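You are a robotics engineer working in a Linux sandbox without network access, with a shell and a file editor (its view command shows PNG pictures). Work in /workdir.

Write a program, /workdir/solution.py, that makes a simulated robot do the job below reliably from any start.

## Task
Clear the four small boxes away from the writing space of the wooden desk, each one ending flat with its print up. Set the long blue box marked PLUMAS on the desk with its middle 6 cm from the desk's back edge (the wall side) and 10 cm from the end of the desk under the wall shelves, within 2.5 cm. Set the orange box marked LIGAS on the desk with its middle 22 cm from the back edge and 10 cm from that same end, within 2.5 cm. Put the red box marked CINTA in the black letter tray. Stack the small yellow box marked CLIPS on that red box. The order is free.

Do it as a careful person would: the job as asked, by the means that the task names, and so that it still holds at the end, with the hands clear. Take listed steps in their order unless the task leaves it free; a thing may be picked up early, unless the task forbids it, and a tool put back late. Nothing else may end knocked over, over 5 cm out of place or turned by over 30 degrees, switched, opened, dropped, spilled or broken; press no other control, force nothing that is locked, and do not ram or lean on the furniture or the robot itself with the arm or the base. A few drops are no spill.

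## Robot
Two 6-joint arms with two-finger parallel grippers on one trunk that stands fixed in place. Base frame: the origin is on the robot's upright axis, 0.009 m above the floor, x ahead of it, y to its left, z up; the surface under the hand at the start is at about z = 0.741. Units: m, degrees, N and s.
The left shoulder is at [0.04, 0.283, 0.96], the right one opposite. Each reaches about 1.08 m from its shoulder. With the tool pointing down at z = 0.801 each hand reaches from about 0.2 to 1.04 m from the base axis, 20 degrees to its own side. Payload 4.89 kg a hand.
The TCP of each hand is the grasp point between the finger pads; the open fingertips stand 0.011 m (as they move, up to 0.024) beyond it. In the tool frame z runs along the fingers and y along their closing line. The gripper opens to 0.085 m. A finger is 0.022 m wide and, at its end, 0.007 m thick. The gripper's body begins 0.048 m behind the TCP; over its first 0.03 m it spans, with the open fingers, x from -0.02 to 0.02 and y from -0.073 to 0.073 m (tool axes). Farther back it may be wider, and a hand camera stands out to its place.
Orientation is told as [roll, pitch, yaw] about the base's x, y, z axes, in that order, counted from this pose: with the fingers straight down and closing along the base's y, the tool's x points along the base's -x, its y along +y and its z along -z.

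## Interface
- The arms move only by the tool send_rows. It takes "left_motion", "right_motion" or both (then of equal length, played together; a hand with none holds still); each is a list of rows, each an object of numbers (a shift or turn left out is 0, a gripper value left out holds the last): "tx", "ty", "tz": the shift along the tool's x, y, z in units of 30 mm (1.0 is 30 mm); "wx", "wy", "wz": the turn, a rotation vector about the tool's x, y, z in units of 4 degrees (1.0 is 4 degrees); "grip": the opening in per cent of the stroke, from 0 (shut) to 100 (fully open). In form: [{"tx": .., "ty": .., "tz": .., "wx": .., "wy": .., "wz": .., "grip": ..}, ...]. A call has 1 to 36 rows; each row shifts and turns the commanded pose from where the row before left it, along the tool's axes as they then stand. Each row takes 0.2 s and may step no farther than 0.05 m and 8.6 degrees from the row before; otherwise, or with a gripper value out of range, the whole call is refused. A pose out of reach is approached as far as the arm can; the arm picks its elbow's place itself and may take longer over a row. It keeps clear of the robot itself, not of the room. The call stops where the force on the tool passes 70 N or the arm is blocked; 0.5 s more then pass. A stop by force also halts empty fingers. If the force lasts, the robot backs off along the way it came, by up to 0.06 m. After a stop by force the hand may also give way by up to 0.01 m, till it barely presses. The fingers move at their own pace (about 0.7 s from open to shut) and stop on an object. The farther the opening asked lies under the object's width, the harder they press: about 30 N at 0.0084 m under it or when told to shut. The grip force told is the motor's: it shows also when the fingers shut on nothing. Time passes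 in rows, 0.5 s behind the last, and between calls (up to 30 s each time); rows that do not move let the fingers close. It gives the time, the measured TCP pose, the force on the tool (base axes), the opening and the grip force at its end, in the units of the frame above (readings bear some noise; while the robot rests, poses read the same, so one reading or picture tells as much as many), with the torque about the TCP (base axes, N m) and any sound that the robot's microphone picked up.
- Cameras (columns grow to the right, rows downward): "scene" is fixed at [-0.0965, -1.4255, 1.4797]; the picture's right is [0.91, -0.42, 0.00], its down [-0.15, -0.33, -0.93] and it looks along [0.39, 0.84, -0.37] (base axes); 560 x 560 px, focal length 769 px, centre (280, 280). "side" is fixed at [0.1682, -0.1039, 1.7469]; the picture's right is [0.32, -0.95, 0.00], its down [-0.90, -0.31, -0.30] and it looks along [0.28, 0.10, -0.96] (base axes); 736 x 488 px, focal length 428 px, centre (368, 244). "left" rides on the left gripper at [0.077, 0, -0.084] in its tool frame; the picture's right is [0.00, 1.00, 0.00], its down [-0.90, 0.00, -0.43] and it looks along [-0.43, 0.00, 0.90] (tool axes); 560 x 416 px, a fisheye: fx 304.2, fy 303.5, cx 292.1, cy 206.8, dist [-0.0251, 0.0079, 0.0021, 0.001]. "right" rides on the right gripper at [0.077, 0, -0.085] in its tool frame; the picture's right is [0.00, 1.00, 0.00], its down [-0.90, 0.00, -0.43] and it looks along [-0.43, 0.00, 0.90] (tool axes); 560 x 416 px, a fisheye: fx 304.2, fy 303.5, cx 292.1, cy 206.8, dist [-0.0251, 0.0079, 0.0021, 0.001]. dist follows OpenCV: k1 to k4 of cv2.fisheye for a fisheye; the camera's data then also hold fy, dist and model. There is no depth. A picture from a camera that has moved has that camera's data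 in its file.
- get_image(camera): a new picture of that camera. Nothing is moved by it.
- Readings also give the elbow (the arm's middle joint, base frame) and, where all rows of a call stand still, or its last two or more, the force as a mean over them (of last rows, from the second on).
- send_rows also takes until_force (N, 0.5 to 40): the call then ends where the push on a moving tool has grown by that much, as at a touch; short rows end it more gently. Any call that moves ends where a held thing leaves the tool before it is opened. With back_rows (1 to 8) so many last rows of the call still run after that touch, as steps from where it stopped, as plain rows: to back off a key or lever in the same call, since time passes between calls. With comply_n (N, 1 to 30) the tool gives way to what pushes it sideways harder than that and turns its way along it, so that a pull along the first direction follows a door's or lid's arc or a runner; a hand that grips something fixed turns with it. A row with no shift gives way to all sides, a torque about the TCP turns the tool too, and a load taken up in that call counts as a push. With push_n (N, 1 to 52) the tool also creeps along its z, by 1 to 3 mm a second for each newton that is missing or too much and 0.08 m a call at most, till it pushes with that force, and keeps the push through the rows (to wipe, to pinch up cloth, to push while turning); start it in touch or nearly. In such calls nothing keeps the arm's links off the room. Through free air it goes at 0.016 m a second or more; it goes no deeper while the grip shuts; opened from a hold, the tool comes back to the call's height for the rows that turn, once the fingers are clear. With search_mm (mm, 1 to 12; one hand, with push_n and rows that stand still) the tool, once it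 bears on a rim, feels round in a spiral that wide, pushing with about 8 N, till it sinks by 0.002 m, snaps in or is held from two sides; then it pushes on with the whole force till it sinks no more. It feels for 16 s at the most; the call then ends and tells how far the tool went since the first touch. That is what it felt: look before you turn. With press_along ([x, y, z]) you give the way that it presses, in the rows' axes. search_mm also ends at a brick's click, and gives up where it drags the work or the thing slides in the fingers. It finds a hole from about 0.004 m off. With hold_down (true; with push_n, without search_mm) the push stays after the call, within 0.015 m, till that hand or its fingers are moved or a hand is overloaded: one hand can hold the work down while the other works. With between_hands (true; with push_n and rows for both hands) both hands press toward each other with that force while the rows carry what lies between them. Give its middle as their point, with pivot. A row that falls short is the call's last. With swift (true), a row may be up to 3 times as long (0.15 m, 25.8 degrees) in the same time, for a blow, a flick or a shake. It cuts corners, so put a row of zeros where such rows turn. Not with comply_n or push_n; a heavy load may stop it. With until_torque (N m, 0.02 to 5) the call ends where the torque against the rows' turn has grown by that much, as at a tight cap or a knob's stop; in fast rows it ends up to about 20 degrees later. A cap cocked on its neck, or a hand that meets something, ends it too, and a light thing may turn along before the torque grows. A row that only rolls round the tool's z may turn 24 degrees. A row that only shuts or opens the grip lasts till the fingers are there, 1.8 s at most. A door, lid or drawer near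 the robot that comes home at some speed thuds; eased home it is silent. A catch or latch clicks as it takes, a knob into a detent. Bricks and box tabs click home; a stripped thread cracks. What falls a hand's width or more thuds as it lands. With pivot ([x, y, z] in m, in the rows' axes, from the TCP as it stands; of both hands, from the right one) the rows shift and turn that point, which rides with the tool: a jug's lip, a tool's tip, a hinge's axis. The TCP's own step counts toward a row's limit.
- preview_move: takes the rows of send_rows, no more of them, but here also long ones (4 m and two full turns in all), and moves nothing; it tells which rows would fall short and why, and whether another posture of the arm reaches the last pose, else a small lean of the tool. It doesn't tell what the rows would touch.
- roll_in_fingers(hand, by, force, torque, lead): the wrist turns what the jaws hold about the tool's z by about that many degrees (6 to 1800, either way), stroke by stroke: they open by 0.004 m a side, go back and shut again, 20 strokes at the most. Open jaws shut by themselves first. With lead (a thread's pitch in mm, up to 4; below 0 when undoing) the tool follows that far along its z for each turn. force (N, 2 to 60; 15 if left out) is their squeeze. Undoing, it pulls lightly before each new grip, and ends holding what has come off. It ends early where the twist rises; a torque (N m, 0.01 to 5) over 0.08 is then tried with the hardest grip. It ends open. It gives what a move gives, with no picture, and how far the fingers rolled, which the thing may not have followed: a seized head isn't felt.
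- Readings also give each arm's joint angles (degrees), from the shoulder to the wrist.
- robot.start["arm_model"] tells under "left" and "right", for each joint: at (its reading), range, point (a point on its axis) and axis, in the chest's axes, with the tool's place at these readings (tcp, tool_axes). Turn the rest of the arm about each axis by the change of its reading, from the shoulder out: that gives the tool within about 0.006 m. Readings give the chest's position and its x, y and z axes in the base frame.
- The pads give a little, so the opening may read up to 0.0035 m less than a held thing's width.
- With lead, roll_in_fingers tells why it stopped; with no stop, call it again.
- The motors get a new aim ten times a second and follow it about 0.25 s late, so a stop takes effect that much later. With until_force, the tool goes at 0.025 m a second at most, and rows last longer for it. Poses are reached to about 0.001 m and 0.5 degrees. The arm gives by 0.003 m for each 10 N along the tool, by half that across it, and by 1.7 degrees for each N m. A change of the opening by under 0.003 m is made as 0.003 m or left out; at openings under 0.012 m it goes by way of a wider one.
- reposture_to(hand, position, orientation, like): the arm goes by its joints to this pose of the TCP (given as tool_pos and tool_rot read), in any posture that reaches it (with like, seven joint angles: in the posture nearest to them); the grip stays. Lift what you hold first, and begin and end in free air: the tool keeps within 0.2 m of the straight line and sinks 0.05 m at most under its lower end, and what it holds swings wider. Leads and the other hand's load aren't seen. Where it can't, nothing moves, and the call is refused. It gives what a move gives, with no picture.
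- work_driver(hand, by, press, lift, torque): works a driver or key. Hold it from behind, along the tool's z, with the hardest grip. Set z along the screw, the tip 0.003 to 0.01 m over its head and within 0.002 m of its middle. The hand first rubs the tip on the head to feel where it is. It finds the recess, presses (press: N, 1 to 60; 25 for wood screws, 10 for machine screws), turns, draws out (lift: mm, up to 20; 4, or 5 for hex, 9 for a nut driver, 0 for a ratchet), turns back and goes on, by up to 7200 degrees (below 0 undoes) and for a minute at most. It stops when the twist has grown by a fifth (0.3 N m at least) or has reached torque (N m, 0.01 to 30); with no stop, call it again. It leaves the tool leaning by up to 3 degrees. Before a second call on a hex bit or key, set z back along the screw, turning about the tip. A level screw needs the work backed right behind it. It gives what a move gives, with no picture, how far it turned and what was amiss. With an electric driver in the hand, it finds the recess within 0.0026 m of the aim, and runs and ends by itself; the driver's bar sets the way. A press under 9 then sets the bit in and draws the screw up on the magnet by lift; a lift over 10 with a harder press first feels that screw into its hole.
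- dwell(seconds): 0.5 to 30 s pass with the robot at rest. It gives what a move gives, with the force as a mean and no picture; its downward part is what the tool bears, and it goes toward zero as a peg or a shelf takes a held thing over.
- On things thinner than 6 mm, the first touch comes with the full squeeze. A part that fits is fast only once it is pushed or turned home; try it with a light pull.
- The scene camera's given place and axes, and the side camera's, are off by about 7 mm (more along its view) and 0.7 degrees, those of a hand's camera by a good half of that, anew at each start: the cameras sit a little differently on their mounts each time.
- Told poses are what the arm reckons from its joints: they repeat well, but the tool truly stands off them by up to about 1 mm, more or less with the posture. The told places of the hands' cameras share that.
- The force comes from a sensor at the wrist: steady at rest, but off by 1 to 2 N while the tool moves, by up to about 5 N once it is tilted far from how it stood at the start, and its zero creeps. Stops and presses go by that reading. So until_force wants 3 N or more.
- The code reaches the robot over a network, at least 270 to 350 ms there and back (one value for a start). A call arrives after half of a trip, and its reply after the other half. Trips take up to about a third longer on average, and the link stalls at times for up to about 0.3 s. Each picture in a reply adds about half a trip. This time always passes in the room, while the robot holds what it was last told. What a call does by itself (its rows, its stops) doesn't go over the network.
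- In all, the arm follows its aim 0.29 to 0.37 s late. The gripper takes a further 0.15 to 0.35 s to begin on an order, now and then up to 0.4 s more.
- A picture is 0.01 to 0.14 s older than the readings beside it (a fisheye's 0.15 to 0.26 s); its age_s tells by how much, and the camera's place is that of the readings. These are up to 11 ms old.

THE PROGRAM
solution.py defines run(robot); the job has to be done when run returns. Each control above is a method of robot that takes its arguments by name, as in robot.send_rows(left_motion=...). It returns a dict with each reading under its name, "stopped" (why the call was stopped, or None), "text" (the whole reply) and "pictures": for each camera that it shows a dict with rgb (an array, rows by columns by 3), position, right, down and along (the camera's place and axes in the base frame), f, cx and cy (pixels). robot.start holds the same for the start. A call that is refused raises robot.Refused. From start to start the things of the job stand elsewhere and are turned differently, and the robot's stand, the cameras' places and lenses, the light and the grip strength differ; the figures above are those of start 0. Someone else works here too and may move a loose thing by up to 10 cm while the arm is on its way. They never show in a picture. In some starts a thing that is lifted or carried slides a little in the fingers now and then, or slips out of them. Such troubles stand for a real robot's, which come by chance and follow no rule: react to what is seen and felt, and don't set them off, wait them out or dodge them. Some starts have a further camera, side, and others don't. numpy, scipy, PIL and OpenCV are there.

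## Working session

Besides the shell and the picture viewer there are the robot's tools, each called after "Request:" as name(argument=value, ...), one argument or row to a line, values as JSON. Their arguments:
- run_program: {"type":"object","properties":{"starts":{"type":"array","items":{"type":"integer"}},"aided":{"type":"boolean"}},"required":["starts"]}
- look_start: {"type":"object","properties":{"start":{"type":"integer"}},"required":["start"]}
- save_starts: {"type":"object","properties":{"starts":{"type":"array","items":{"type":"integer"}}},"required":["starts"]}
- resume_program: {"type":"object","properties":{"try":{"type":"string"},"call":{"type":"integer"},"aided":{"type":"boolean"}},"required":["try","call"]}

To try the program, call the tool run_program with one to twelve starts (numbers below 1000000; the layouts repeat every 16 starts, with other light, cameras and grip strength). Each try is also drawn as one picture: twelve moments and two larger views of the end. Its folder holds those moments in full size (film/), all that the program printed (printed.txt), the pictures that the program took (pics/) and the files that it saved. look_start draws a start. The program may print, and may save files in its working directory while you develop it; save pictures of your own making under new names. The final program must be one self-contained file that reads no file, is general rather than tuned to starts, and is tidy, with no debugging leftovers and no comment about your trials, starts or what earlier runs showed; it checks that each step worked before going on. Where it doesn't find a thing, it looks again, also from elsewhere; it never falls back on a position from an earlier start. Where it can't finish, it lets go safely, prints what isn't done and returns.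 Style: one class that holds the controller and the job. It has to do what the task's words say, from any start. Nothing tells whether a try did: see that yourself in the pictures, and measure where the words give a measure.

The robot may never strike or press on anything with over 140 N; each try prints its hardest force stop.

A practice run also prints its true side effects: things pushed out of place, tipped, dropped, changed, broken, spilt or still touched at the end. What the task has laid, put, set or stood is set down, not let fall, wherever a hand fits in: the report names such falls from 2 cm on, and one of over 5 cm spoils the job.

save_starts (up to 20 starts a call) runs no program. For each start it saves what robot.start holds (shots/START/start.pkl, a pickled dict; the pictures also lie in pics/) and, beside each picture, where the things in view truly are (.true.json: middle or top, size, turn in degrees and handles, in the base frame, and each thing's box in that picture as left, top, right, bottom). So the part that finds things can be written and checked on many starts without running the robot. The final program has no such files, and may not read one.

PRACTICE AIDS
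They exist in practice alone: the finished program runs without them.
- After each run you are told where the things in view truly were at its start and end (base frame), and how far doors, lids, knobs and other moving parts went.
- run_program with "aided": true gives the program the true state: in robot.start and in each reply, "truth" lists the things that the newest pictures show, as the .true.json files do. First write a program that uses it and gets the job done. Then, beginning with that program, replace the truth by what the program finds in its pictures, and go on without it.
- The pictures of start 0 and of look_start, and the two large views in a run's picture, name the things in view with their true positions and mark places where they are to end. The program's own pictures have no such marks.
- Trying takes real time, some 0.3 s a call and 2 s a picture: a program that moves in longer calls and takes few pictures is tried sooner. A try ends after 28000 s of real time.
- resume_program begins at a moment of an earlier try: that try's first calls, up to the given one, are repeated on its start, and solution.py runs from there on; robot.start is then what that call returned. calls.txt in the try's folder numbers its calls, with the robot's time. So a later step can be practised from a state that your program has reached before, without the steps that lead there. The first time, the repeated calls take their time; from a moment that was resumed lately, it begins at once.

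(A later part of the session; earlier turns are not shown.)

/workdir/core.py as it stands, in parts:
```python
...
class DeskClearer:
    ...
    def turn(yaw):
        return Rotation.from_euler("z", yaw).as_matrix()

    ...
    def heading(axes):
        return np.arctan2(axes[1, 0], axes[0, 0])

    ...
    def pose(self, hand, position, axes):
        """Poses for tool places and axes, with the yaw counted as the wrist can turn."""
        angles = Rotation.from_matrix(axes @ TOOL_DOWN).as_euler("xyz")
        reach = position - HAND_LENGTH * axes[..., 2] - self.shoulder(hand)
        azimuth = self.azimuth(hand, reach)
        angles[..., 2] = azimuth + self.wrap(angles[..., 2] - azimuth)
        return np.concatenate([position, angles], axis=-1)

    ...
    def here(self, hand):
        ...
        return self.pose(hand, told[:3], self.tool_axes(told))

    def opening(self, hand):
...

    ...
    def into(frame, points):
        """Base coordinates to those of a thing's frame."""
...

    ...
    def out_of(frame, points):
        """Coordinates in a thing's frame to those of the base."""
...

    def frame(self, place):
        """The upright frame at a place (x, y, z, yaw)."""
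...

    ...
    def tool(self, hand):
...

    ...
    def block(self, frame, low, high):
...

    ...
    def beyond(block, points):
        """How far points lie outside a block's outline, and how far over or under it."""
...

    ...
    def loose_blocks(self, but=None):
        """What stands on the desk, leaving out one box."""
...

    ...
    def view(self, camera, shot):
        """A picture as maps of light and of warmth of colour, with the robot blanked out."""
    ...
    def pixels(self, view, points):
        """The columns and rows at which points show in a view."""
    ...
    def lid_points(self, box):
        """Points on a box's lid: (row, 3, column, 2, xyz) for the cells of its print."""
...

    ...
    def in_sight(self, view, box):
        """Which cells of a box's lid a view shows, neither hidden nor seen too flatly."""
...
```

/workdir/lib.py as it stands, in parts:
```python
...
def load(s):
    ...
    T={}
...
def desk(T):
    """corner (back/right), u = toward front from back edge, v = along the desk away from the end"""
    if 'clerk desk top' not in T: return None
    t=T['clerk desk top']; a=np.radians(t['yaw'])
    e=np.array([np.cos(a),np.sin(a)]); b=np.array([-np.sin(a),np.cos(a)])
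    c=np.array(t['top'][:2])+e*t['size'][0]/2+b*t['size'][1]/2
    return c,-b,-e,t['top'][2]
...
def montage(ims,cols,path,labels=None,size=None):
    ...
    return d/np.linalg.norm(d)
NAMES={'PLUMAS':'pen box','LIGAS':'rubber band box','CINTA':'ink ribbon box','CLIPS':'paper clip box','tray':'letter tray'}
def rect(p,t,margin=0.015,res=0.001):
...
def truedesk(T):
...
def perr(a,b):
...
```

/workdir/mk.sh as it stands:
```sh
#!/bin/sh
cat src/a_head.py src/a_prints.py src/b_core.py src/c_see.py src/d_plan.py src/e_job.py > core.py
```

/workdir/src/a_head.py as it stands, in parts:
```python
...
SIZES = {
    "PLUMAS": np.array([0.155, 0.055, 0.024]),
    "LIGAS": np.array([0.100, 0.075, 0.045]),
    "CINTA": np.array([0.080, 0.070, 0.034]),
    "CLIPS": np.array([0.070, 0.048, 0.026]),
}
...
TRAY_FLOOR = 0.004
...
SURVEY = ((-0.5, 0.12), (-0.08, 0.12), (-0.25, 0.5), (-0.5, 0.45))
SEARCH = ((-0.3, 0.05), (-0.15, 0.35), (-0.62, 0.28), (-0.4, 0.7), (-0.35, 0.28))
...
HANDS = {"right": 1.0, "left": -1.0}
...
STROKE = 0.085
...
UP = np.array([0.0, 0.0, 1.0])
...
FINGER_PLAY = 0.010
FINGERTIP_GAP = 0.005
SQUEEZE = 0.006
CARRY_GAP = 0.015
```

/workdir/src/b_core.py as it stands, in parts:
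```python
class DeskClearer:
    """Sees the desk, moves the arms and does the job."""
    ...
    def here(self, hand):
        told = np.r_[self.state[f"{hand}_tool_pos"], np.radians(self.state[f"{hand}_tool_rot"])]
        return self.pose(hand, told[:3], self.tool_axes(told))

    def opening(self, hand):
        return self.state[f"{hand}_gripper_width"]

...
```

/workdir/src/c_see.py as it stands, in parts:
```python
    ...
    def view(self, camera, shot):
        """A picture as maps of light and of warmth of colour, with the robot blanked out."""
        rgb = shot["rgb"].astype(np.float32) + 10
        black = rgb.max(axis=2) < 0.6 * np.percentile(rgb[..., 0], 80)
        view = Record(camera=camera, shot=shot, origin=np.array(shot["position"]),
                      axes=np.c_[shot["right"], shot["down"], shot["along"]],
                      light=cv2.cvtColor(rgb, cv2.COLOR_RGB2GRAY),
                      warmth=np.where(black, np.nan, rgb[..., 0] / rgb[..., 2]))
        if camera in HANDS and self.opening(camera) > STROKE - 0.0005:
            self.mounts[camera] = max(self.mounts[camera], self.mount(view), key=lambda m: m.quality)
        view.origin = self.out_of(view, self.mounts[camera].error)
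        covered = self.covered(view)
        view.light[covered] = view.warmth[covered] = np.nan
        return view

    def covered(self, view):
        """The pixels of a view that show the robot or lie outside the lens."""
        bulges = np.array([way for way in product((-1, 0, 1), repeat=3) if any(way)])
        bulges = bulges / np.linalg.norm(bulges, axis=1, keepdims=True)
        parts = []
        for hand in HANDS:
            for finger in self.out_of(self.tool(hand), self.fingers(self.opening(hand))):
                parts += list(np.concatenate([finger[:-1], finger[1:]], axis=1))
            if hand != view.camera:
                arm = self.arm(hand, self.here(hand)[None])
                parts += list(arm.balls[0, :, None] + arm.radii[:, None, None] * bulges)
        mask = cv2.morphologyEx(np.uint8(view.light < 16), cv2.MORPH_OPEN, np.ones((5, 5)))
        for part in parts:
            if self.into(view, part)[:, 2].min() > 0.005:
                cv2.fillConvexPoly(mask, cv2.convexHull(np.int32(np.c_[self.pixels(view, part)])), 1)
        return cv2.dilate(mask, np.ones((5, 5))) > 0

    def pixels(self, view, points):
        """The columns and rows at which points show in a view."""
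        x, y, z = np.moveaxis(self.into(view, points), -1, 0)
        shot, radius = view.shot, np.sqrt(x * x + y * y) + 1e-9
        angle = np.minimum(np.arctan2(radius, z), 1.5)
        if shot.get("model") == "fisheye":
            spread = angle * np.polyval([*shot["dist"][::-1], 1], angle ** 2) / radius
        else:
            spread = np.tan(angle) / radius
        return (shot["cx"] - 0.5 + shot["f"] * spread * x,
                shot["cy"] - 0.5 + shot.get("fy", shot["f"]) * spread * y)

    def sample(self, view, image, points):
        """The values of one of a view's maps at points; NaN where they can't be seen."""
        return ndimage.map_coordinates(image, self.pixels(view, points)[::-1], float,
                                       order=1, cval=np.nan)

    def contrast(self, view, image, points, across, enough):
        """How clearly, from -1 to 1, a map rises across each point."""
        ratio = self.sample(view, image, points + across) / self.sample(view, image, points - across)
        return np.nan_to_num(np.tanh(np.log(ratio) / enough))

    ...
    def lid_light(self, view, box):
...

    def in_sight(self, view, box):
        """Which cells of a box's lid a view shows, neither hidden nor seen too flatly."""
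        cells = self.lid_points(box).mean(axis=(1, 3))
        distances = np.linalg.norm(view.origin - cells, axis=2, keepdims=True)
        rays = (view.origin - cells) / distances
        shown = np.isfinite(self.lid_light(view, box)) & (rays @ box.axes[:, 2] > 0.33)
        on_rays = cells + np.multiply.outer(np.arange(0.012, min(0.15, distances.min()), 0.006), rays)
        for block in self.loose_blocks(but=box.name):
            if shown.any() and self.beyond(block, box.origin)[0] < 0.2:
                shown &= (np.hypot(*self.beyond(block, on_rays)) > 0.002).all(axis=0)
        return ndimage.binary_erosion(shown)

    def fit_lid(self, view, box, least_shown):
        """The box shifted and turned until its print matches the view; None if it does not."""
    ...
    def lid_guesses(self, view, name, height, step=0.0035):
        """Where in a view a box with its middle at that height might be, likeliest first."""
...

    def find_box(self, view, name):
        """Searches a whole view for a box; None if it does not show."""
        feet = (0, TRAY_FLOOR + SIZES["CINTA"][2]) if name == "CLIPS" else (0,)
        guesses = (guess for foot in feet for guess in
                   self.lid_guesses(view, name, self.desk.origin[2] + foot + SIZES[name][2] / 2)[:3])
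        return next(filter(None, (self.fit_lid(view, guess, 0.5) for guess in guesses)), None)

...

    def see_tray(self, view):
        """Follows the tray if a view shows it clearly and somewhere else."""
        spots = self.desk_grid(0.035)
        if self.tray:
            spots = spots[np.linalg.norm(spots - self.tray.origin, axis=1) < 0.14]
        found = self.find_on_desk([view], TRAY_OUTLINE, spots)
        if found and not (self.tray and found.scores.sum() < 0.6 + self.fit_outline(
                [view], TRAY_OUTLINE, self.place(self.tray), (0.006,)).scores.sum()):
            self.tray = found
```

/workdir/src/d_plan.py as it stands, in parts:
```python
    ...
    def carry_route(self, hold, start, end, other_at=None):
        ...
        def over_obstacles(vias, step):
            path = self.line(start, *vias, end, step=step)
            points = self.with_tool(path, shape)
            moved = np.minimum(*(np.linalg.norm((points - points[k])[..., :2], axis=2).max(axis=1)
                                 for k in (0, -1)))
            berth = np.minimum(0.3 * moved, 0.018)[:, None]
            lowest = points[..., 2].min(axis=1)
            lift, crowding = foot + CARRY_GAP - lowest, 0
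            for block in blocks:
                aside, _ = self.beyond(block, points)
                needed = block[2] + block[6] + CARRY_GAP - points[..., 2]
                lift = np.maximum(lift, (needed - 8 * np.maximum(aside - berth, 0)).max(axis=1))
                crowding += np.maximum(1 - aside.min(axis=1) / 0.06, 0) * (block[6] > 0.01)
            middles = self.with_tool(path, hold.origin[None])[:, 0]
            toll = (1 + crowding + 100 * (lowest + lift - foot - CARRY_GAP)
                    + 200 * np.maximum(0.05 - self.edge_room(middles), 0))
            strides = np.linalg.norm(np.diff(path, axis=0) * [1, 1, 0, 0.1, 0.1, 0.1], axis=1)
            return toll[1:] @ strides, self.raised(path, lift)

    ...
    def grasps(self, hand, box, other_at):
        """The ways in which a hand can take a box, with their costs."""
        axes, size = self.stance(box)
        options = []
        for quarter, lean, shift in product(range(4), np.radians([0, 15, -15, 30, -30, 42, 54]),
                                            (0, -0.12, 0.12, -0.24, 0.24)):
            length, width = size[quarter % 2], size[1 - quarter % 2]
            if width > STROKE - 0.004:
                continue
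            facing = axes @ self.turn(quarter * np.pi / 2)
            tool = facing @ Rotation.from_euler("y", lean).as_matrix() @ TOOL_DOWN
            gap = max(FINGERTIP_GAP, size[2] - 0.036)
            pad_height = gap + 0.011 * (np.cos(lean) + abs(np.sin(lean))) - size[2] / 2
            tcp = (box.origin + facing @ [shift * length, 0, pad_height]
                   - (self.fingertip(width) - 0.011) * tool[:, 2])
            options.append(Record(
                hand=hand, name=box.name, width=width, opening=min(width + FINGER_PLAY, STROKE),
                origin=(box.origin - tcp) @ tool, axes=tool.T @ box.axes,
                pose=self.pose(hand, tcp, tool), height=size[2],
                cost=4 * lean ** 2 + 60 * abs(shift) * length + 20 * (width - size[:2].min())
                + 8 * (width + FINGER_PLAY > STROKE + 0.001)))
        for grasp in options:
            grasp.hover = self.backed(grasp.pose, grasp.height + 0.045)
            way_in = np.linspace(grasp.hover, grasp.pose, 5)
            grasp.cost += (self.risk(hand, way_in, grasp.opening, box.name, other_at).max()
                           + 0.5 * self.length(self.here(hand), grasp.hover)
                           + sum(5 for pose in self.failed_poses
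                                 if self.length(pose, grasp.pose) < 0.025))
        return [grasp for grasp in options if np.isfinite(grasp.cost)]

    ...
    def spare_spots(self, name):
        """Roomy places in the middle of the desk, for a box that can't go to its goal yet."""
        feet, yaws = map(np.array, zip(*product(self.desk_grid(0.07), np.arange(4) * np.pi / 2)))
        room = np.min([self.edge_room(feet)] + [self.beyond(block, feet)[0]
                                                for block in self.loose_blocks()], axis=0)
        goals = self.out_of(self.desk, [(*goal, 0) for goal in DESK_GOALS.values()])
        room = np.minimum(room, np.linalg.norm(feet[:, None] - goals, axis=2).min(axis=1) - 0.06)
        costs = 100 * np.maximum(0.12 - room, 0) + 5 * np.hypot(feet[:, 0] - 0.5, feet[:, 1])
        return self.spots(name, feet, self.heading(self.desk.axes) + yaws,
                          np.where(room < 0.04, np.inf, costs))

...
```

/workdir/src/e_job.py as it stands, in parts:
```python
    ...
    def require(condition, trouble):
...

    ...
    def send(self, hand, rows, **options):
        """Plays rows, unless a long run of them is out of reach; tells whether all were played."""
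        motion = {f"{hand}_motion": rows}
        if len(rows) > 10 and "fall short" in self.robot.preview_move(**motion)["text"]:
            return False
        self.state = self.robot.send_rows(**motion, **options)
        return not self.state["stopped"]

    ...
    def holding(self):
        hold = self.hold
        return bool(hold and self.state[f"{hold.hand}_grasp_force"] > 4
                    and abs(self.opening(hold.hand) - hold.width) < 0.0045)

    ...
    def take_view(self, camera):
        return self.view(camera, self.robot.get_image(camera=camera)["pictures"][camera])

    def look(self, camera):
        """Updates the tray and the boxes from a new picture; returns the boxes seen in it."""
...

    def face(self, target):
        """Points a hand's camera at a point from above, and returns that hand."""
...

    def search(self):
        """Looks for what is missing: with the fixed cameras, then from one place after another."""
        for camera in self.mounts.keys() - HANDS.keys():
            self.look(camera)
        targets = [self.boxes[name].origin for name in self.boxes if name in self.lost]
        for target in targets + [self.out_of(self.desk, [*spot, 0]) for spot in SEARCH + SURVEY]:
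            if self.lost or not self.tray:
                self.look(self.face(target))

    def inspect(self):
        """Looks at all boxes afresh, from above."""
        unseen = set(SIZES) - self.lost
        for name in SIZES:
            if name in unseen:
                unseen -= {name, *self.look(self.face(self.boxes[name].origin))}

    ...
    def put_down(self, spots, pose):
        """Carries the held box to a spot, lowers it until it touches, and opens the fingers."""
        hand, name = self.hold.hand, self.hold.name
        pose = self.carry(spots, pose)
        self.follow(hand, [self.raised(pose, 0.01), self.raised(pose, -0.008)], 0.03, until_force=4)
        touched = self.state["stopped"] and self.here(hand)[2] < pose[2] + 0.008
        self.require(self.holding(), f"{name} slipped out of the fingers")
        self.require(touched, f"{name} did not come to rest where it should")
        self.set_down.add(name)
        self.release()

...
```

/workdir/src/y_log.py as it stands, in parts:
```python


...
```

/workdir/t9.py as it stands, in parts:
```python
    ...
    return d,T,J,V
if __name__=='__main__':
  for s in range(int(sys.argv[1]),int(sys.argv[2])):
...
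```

```bash
cd /workdir && cat > ev.py <<'E'
import sys,pickle,numpy as np
from lib import *
np.set_printoptions(precision=3,suppress=True,linewidth=220)
def pl(f): return np.r_[f.origin,np.arctan2(f.axes[1,0],f.axes[0,0])]
def getlog(run): return pickle.load(open(f'runs/{run}/log.pkl','rb'))
def errs(b,T):
    s=''
    if b['desk'] and 'clerk desk top' in T: s+=f" desk{perr(pl(b['desk']),truedesk(T)).round(1)}"
    if b['tray'] and 'letter tray' in T: t=T['letter tray']; s+=f" tray{perr(pl(b['tray']),np.r_[t['centre'],np.radians(t['yaw'])])[[0,1,3]].round(0)}"
    if 'desk phone' in T: t=T['desk phone']; s+=f" phone{perr(pl(b['phone']),np.r_[t['centre'],np.radians(t['yaw'])])[[0,1,3]].round(0) if b['phone'] else None}"
    for n,x in b['boxes'].items():
        t=T.get(NAMES[n])
        if t: s+=f" {n[:3]}{perr(pl(x),np.r_[t['centre'],np.radians(t['yaw'])]).round(0)}t{np.degrees(np.arccos(min(1,x.axes[2,2]))):.0f}"+('LOST' if n in b['lost'] else '')
    return ' '.join(s.replace('.]',']').replace('. ',' ').replace('-0 ','0 ').split())
def job(log,i):
    """the job as it was after call i"""
    import core,copy
    J=core.DeskClearer(core.Record(start=log[0][2])); vars(J).update(copy.deepcopy(log[i+1][3]))
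    J.state=[r for n,kw,r,b in log[:i+1] if n in('start','send_rows')][-1]; return J
def show(run,lo=0,hi=999,full=False):
    log=getlog(run); last={}; T={}
    for i,(n,kw,r,b) in enumerate(log[:-1]):
        T.update({t['name']:t for t in r.get('truth',[])}); ch=''
        for k,v in {**NAMES,'pad':'notepad'}.items():
            if v in T:
                cur=np.r_[T[v]['centre'],T[v]['yaw'],T[v]['tilt']]
                if k in last and np.abs((cur-last[k])*[1,1,1,.001,.001]).max()>0.0025: ch+=f' {k}:'+' '.join(map(str,cur.round(3)))
                last[k]=cur
        if not lo<=i<=hi: continue
        if n=='send_rows':
            h='left' if 'left_motion' in kw else 'right'
            if full or ch or r['stopped']: print(i,h[0],len(kw[h+'_motion']),np.array(r[h+'_tool_pos']),np.round(r[h+'_tool_rot']).astype(int),'w',r[h+'_gripper_width'],r[h+'_grasp_force'],'F',r[h+'_wrist_force'],(r['stopped'] or '')[7:50],ch,[l for l in r['text'].split('\n') if 'sound' in l or 'heard' in l] or '')
        elif n=='get_image' and (ch or full): print(i,kw['camera'],ch,errs(log[i+1][3],T) if full>1 else '')
        elif n=='preview_move' and 'short' in r['text']: print(i,r['text'][:300])
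if __name__=='__main__':
    show(sys.argv[1],*map(int,sys.argv[2:]))
E
python ev.py 008_start1 58 112; python ev.py 008_start1 78 81 2; python ev.py 008_start4 0 50 2 | grep desk | cut -c1-200 | sed -n '1,5p;$p'
```

```text
78 r 20 [ 0.749 -0.186  0.791] [  0 -15  91] w 0.0735 16.4 F [0.6, 0.2, -1.3]   LIGAS:0.749 -0.184 0.779 -89.0 1.0 
80 r 10 [ 0.748 -0.186  0.785] [  0 -15  91] w 0.0735 16.7 F [0.9, 0.2, -0.4]  in row 5 (right hand): the force on the to  LIGAS:0.747 -0.184 0.773 -89.0 1.0 
81 r 9 [ 0.577 -0.189  0.791] [  0 -15  91] w 0.0735 15.7 F [1.4, -0.3, -0.9]   LIGAS:0.577 -0.187 0.779 -89.0 1.0 
84 r 13 [0.504 0.019 0.791] [  0 -15  91] w 0.0735 15.9 F [1.1, -0.9, -1.0]   LIGAS:0.504 0.022 0.779 -89.0 0.0 
86 r 10 [0.5   0.23  0.791] [  0 -15  91] w 0.0735 16.7 F [1.5, -1.7, -0.7]   LIGAS:0.5 0.228 0.778 -89.0 2.0 pad:0.444 0.438 0.754 -8.0 0.0 
88 r 10 [0.505 0.019 0.791] [  0 -15  91] w 0.0735 16.3 F [0.8, -0.2, -1.5]   LIGAS:0.505 0.017 0.778 -89.0 2.0 
91 r 33 [0.505 0.02  0.787] [  0 -15  91] w 0.0735 16.3 F [0.8, -0.1, -1.2]  in row 4 (right hand): the force on the to  LIGAS:0.505 0.017 0.774 -89.0 1.0 
105 r 20 [ 0.747 -0.187  0.79 ] [  0 -15  90] w 0.0735 15.9 F [-0.1, -0.7, 0.8]   LIGAS:0.747 -0.19 0.773 -90.0 0.0 
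107 r 10 [ 0.747 -0.187  0.79 ] [  0 -15  91] w 0.0735 16.1 F [0.8, -0.2, -1.0]  in row 3 (right hand): the force on the to  
108 r 9 [ 0.577 -0.19   0.79 ] [  0 -15  91] w 0.0735 15.7 F [1.5, -0.3, -0.9]   LIGAS:0.578 -0.193 0.773 -89.0 0.0 
111 r 13 [0.504 0.021 0.791] [  0 -15  91] w 0.0735 16.4 F [1.1, -0.5, -0.1]   LIGAS:0.504 0.018 0.773 -89.0 1.0 
78 r 20 [ 0.749 -0.186  0.791] [  0 -15  91] w 0.0735 16.4 F [0.6, 0.2, -1.3]   LIGAS:0.749 -0.184 0.779 -89.0 1.0 
79 right  desk[-6.8 1.1 0.3 -0.1] tray[ 1 -3 -0] phone[0 1 -0] CLI[-1 0 0 -0]t0 CIN[-1 0 0 0]t0 LIG[0 -1 8 0]t0 PLU[-1 0 0 0]t0
80 r 10 [ 0.748 -0.186  0.785] [  0 -15  91] w 0.0735 16.7 F [0.9, 0.2, -0.4]  in row 5 (right hand): the force on the to  LIGAS:0.747 -0.184 0.773 -89.0 1.0 
81 r 9 [ 0.577 -0.189  0.791] [  0 -15  91] w 0.0735 15.7 F [1.4, -0.3, -0.9]   LIGAS:0.577 -0.187 0.779 -89.0 1.0 
4 right  desk[ 1.9 2.6 -1.4 0.1] phoneNone CLI[ 2 1 -8 0]t0 CIN[ 6 -1 -8 0]t0 LIG[ 0 4 -9 0]t0 PLU[ 3 -1 -8 0]t0
6 right  desk[ 1.9 2.6 -1.4 0.1] phoneNone CLI[ 2 1 -8 0]t0 CIN[ 6 -1 -8 0]t0 LIG[ 0 4 -9 0]t0 PLU[ 3 -1 -8 0]t0
11 left  desk[ 2.9 3.6 -2 0.3] phoneNone CLI[ 2 1 -8 0]t0 CIN[-3 5 -1 -1]t0 LIG[ 0 4 -9 0]t0 PLU[ 3 -1 -8 0]t0
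13 left  desk[-1.1 2.6 -2.4 -0.1] tray[ 0 2 -1] phone[6 8 0] CLI[-3 3 -2 -0]t0 CIN[-5 2 -2 -1]t0 LIG[-1 2 -2 -0]t0 PLU[-4 6 -2 -0]t0
16 left  desk[-1.1 2.6 -2.4 -0.1] tray[ 0 2 -1] phone[6 8 0] CLI[-3 3 -2 -0]t0 CIN[ 0 0 -2 -1]t0 LIG[-1 2 -2 -0]t0 PLU[-4 6 -2 -0]t0
49 scene  desk[-1.1 2.6 -2.4 -0.1] tray[ 0 2 -1] phone[6 8 0] CLI[25 42 -2 1]t0 CIN[ 1 0 -2 -1]t0 LIG[-1 2 -2 -0]t0 PLU[0 2 -2 0]t0
```

```bash
cd /workdir && cat > t14.py <<'E'
# visibility / match of each box at its true pose in every hand picture
from ev import *
import core
from core import Record
def scan(run,show=None):
    log=getlog(run); T={}; out=[]
    for i,(n,kw,r,b) in enumerate(log[:-1]):
        T.update({t['name']:t for t in r.get('truth',[])})
        if n!='get_image' or kw['camera'] not in core.HANDS: continue
        after=log[i+1][3]
        for name in after['lost']-b['lost']:
            t=T[NAMES[name]]; e=np.linalg.norm(b['boxes'][name].origin-t['centre'])
            if e<0.015: out.append((i,name,'falsely lost'))
        if b['hold'] and np.allclose(b['boxes'][b['hold'].name].origin,after['boxes'][b['hold'].name].origin,atol=1e-7): out.append((i,b['hold'].name,'unseen'))
    ims=[];lab=[]
    for i,name,why in out:
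        J=job(log,i); J.boxes=log[i][3]['boxes']; c=log[i][1]['camera']; v=J.view(c,log[i][2]['pictures'][c]); box=J.boxes[name]; sh=J.in_sight(v,box)
        im=v.shot['rgb'].copy(); m=np.isnan(v.light); im[m]=im[m]//2+np.uint8([0,0,120])
        for p,s in zip(np.stack(J.pixels(v,J.lid_points(box).mean(axis=(1,3))),-1)[::2,::4].reshape(-1,2),sh[::2,::4].ravel()): cv2.circle(im,tuple(p.astype(int)),1,(0,255,0) if s else (255,0,255),-1)
        ims.append(im); lab.append(f'{run[4:]} {i} {name} {why} {sh.mean():.2f}'); print(lab[-1])
    return ims,lab
if __name__=='__main__':
    I=[];L=[]
    for run in sys.argv[1:]: a,b=scan(run); I+=a;L+=b
    if I: montage(I[:9],3,'pics/m.png',L[:9])
E
python t14.py 008_start4 008_start1
```

```text
start4 38 CLIPS falsely lost 0.51
start1 62 LIGAS falsely lost 0.72
start1 62 LIGAS unseen 0.72
start1 79 LIGAS unseen 0.38
start1 82 LIGAS unseen 0.39
start1 85 LIGAS unseen 0.39
start1 87 LIGAS unseen 0.39
start1 89 LIGAS unseen 0.39
start1 106 LIGAS unseen 0.40
start1 109 LIGAS unseen 0.40
start1 112 LIGAS unseen 0.40
start1 114 LIGAS unseen 0.39
start1 116 LIGAS unseen 0.40
start1 133 LIGAS unseen 0.40
```

View /workdir/pics/m.png

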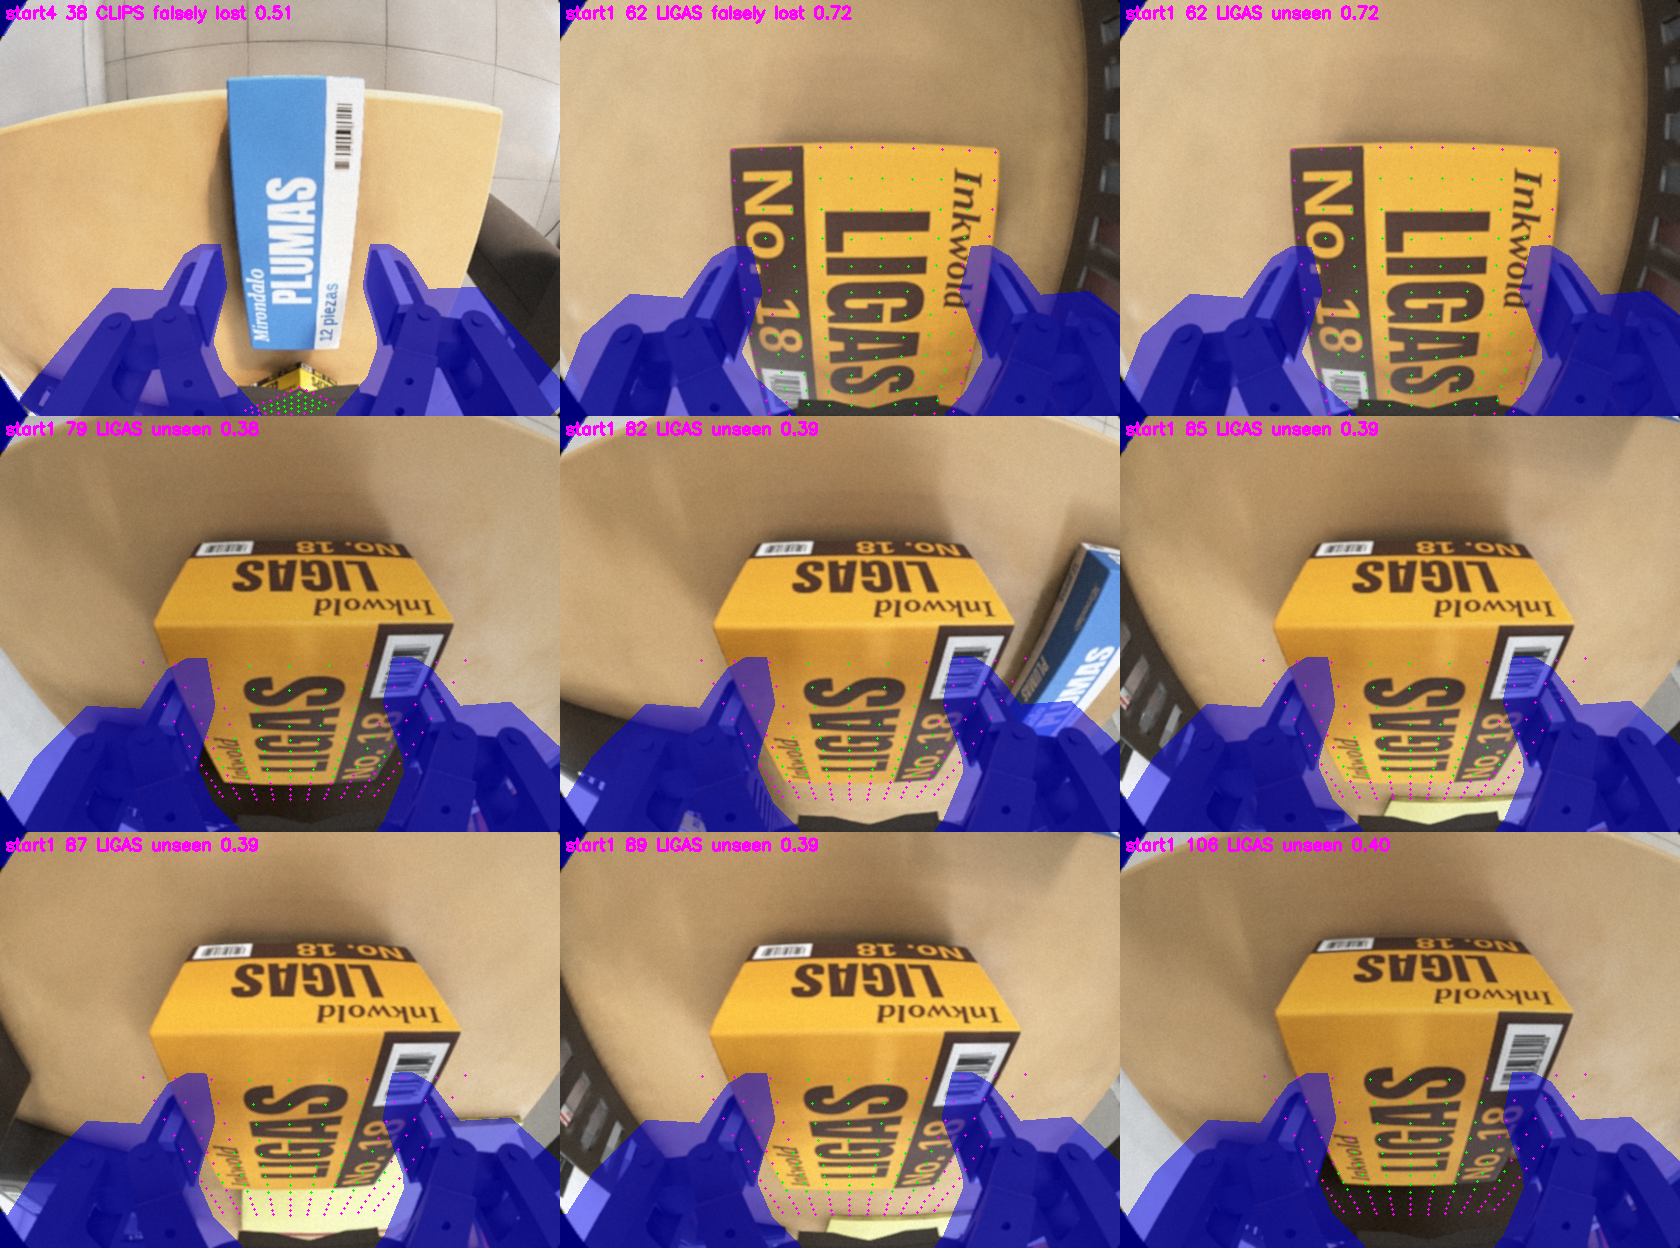

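```bash
cd /workdir && cat > ed.py <<'E'
def sub(f,old,new):
    s=open('src/'+f).read(); assert s.count(old)==1,(s.count(old),old); open('src/'+f,'w').write(s.replace(old,new))
def between(f,a,b,new):
    s=open('src/'+f).read(); i=s.index(a); j=s.index(b,i+1) if b else len(s); open('src/'+f,'w').write(s[:i]+new+s[j:])
E
python - <<'E'
from ed import *
sub('c_see.py','''        covered = self.covered(view)
        view.light[covered] = view.warmth[covered] = np.nan
''','''        view.reach = self.sight_reach(view)
''')
sub('c_see.py',"and of warmth of colour, with the robot blanked out.","and of warmth of colour, with its camera's true frame.")
between('c_see.py','    def covered(','    def pixels(','''    def sight_reach(self, view):
        """How far each pixel of a view can see before the robot or the lens's rim is in the way."""
        bulges = np.array([way for way in product((-1, 0, 1), repeat=3) if any(way)])
        bulges = bulges / np.linalg.norm(bulges, axis=1, keepdims=True)
        parts = []
        for hand in HANDS:
            fingers = self.out_of(self.tool(hand), self.fingers(self.opening(hand)))
            parts += [finger[k:k + 2] for finger in fingers for k in range(len(finger) - 1)]
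            parts.append(fingers[:, -2:])
            if hand != view.camera:
                arm = self.arm(hand, self.here(hand)[None])
                parts += list(arm.balls[0, :, None] + arm.radii[:, None, None] * bulges)
        reach = np.where(cv2.medianBlur(view.light, 5) < 16, 0, 9.0)
        for part in (part.reshape(-1, 3) for part in parts):
            if self.into(view, part)[:, 2].min() > 0.005:
                hull = cv2.convexHull(np.int32(np.c_[self.pixels(view, part)]))
                distance = np.linalg.norm(part.mean(axis=0) - view.origin)
                reach = np.minimum(reach, cv2.fillConvexPoly(reach.copy(), hull, distance))
        return cv2.erode(reach, np.ones((7, 7)))

''')
between('c_see.py','        return ndimage.map_coordinates(image','    def contrast(','''        where = self.pixels(view, points)[::-1]
        values = ndimage.map_coordinates(image, where, float, order=1)
        reach = ndimage.map_coordinates(view.reach, where, order=0)
        return np.where(np.linalg.norm(points - view.origin, axis=-1) < reach, values, np.nan)

''')
sub('c_see.py','''        shown = np.isfinite(self.lid_light(view, box)) & (rays @ box.axes[:, 2] > 0.33)
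''','''        steep = rays @ box.axes[:, 2] > 0.15 + 130 * distances[..., 0] / view.shot["f"]
        shown = steep & np.isfinite(self.lid_light(view, box))
''')
between('c_see.py','    def find_box(','    def see_tray(','''    def follow_box(self, view, box):
        """Finds a box again where it was, or sunk from there; None if it is not there."""
        foot = box.origin[2] - SIZES[box.name][2] / 2 - self.desk.origin[2]
        guesses = (Record(name=box.name, origin=box.origin - sunk * UP, axes=box.axes)
                   for sunk in np.arange(0, np.clip(foot, 0.001, 0.03), 0.005))
        return next(filter(None, (self.fit_lid(view, guess, 0.3) for guess in guesses)), None)

    def find_box(self, view, name):
        """Searches a whole view for a box; None if it does not show."""
        feet = (0, TRAY_FLOOR + SIZES["CINTA"][2]) if name == "CLIPS" else (0,)
        guesses = (guess for foot in feet for guess in
                   self.lid_guesses(view, name, self.desk.origin[2] + foot + SIZES[name][2] / 2)[:3])
        return next(filter(None, (self.fit_lid(view, guess, 0.5) for guess in guesses)), None)

    def settled(self, view, box):
        """The box set exactly on what is under it, if it was seen to lie about flat on that."""
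        tops = [block[2] + block[6] for block in self.loose_blocks(but=box.name)
                if self.beyond(block, box.origin)[0] == 0 and block[2] + block[6] < box.origin[2]]
        gap = box.origin[2] - SIZES[box.name][2] / 2 - max([self.desk.origin[2], *tops])
        doubt = 0.004 + 0.03 * np.sum((box.origin - view.origin) ** 2)
        if gap > doubt or box.axes[2, 2] < np.cos(12 * doubt):
            return box
        return Record(name=box.name, origin=box.origin - gap * UP,
                      axes=self.turn(self.heading(box.axes)))

    def see_boxes(self, view):
        """Brings the boxes up to date with a hand's view and returns those that were seen."""
        seen = {}
        for name in reversed(SIZES):
            box = None
            if name not in self.lost:
                if self.in_sight(view, self.boxes[name]).mean() < 0.35:
                    continue
                box = self.follow_box(view, self.boxes[name])
            box = box or self.find_box(view, name)
            self.lost.add(name)
            if box:
                self.lost.remove(name)
                seen[name], self.boxes[name] = box, self.settled(view, box)
        return seen

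''')
between('e_job.py','    def search(','    def inspect(','''    def search(self):
        """Looks for what is missing, first where the fixed cameras show it or it last was."""
        views = [self.take_view(camera) for camera in self.mounts if camera not in HANDS]
        hints = [(name, self.find_box(view, name)) for view in views for name in self.lost]
        for name, box in hints + list(self.boxes.items()):
            if box and name in self.lost:
                self.look(self.face(box.origin))
        for spot in SEARCH + SURVEY:
            if self.lost or not self.tray:
                self.look(self.face(self.out_of(self.desk, [*spot, 0])))

''')
sub('e_job.py','''        touched = self.state["stopped"] and self.here(hand)[2] < pose[2] + 0.008
        self.require(self.holding(), f"{name} slipped out of the fingers")
        self.require(touched, f"{name} did not come to rest where it should")
''','''        self.require(self.holding(), f"{name} slipped out of the fingers")
        self.require(self.state["stopped"], f"nothing bears {name} where it should stand")
''')
sub('a_head.py','CARRY_GAP = 0.015\n','CARRY_GAP = 0.018\nOBSTACLE_GAP = 0.024\n')
sub('d_plan.py','block[2] + block[6] + CARRY_GAP','block[2] + block[6] + OBSTACLE_GAP')
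sub('d_plan.py','''                                                for block in self.loose_blocks()], axis=0)''','''                                                for block in self.loose_blocks(but=name)], axis=0)''')
sub('d_plan.py','''        for quarter, lean, shift in product(range(4), np.radians([0, 15, -15, 30, -30, 42, 54]),
                                            (0, -0.12, 0.12, -0.24, 0.24)):''','''        deepest = min(size[2] - FINGERTIP_GAP, 0.036)
        manners = [(np.radians(lean), deepest) for lean in (0, 15, -15, 30, -30, 42, 54)] + [(0, 0.013)]
        for quarter, (lean, depth), shift in product(range(4), manners, (0, -0.12, 0.12, -0.24, 0.24)):''')
sub('d_plan.py','''            gap = max(FINGERTIP_GAP, size[2] - 0.036)
            pad_height = gap + 0.011 * (np.cos(lean) + abs(np.sin(lean))) - size[2] / 2''','''            pad_height = size[2] / 2 - depth + 0.011 * (np.cos(lean) + abs(np.sin(lean)))''')
sub('d_plan.py','''+ 8 * (width + FINGER_PLAY > STROKE + 0.001)))''','''+ 8 * (width + FINGER_PLAY > STROKE + 0.001) + 6 * (depth < deepest)))''')
E
cat >> mk.sh <<'E'
cat core.py src/y_log.py > solution.py
E
./mk.sh; python -c "import solution"
cat > sc.py <<'E'
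# scores aided runs from their logs
from ev import *
import re
def score(run):
    log=getlog(run); T={}; T0={}
    for n,kw,r,b in log:
        for t in r.get('truth',[]): T[t['name']]=t; T0.setdefault(t['name'],t)
    b=log[-1][3]; s=run+':'
    if 'clerk desk top' in T:
        D=truedesk(T); c,sn=np.cos(D[3]),np.sin(D[3]); R=np.array([[c,-sn],[sn,c]])
        for n,g in (('PLUMAS',(-.06,.1)),('LIGAS',(-.22,.1))):
            t=T[NAMES[n]]; s+=f" {n[:3]}{(1000*((t['centre'][:2]-D[:2])@R-g)).round().astype(int)}a{(t['yaw']-np.degrees(D[3])+270)%360-180:.0f}"
    s+=f" stack{(1000*np.subtract(T[NAMES['CLIPS']]['centre'],T[NAMES['CINTA']]['centre'])).round().astype(int)}"
    for n in ('letter tray','notepad','desk phone'):
        if n in T and np.linalg.norm(np.subtract(T[n]['centre'],T0[n]['centre']))>0.0015: s+=f" MOVED {n} {np.subtract(T[n]['centre'],T0[n]['centre'])}"
    print(' '.join(s.split()),errs(dict(b,boxes={}),T))
for r in sorted(glob.glob(f'runs/{sys.argv[1]}_*'),key=lambda r:int(re.findall(r'\d+',r)[-1])): score(r[5:])
E
```

```text
(no output)
```

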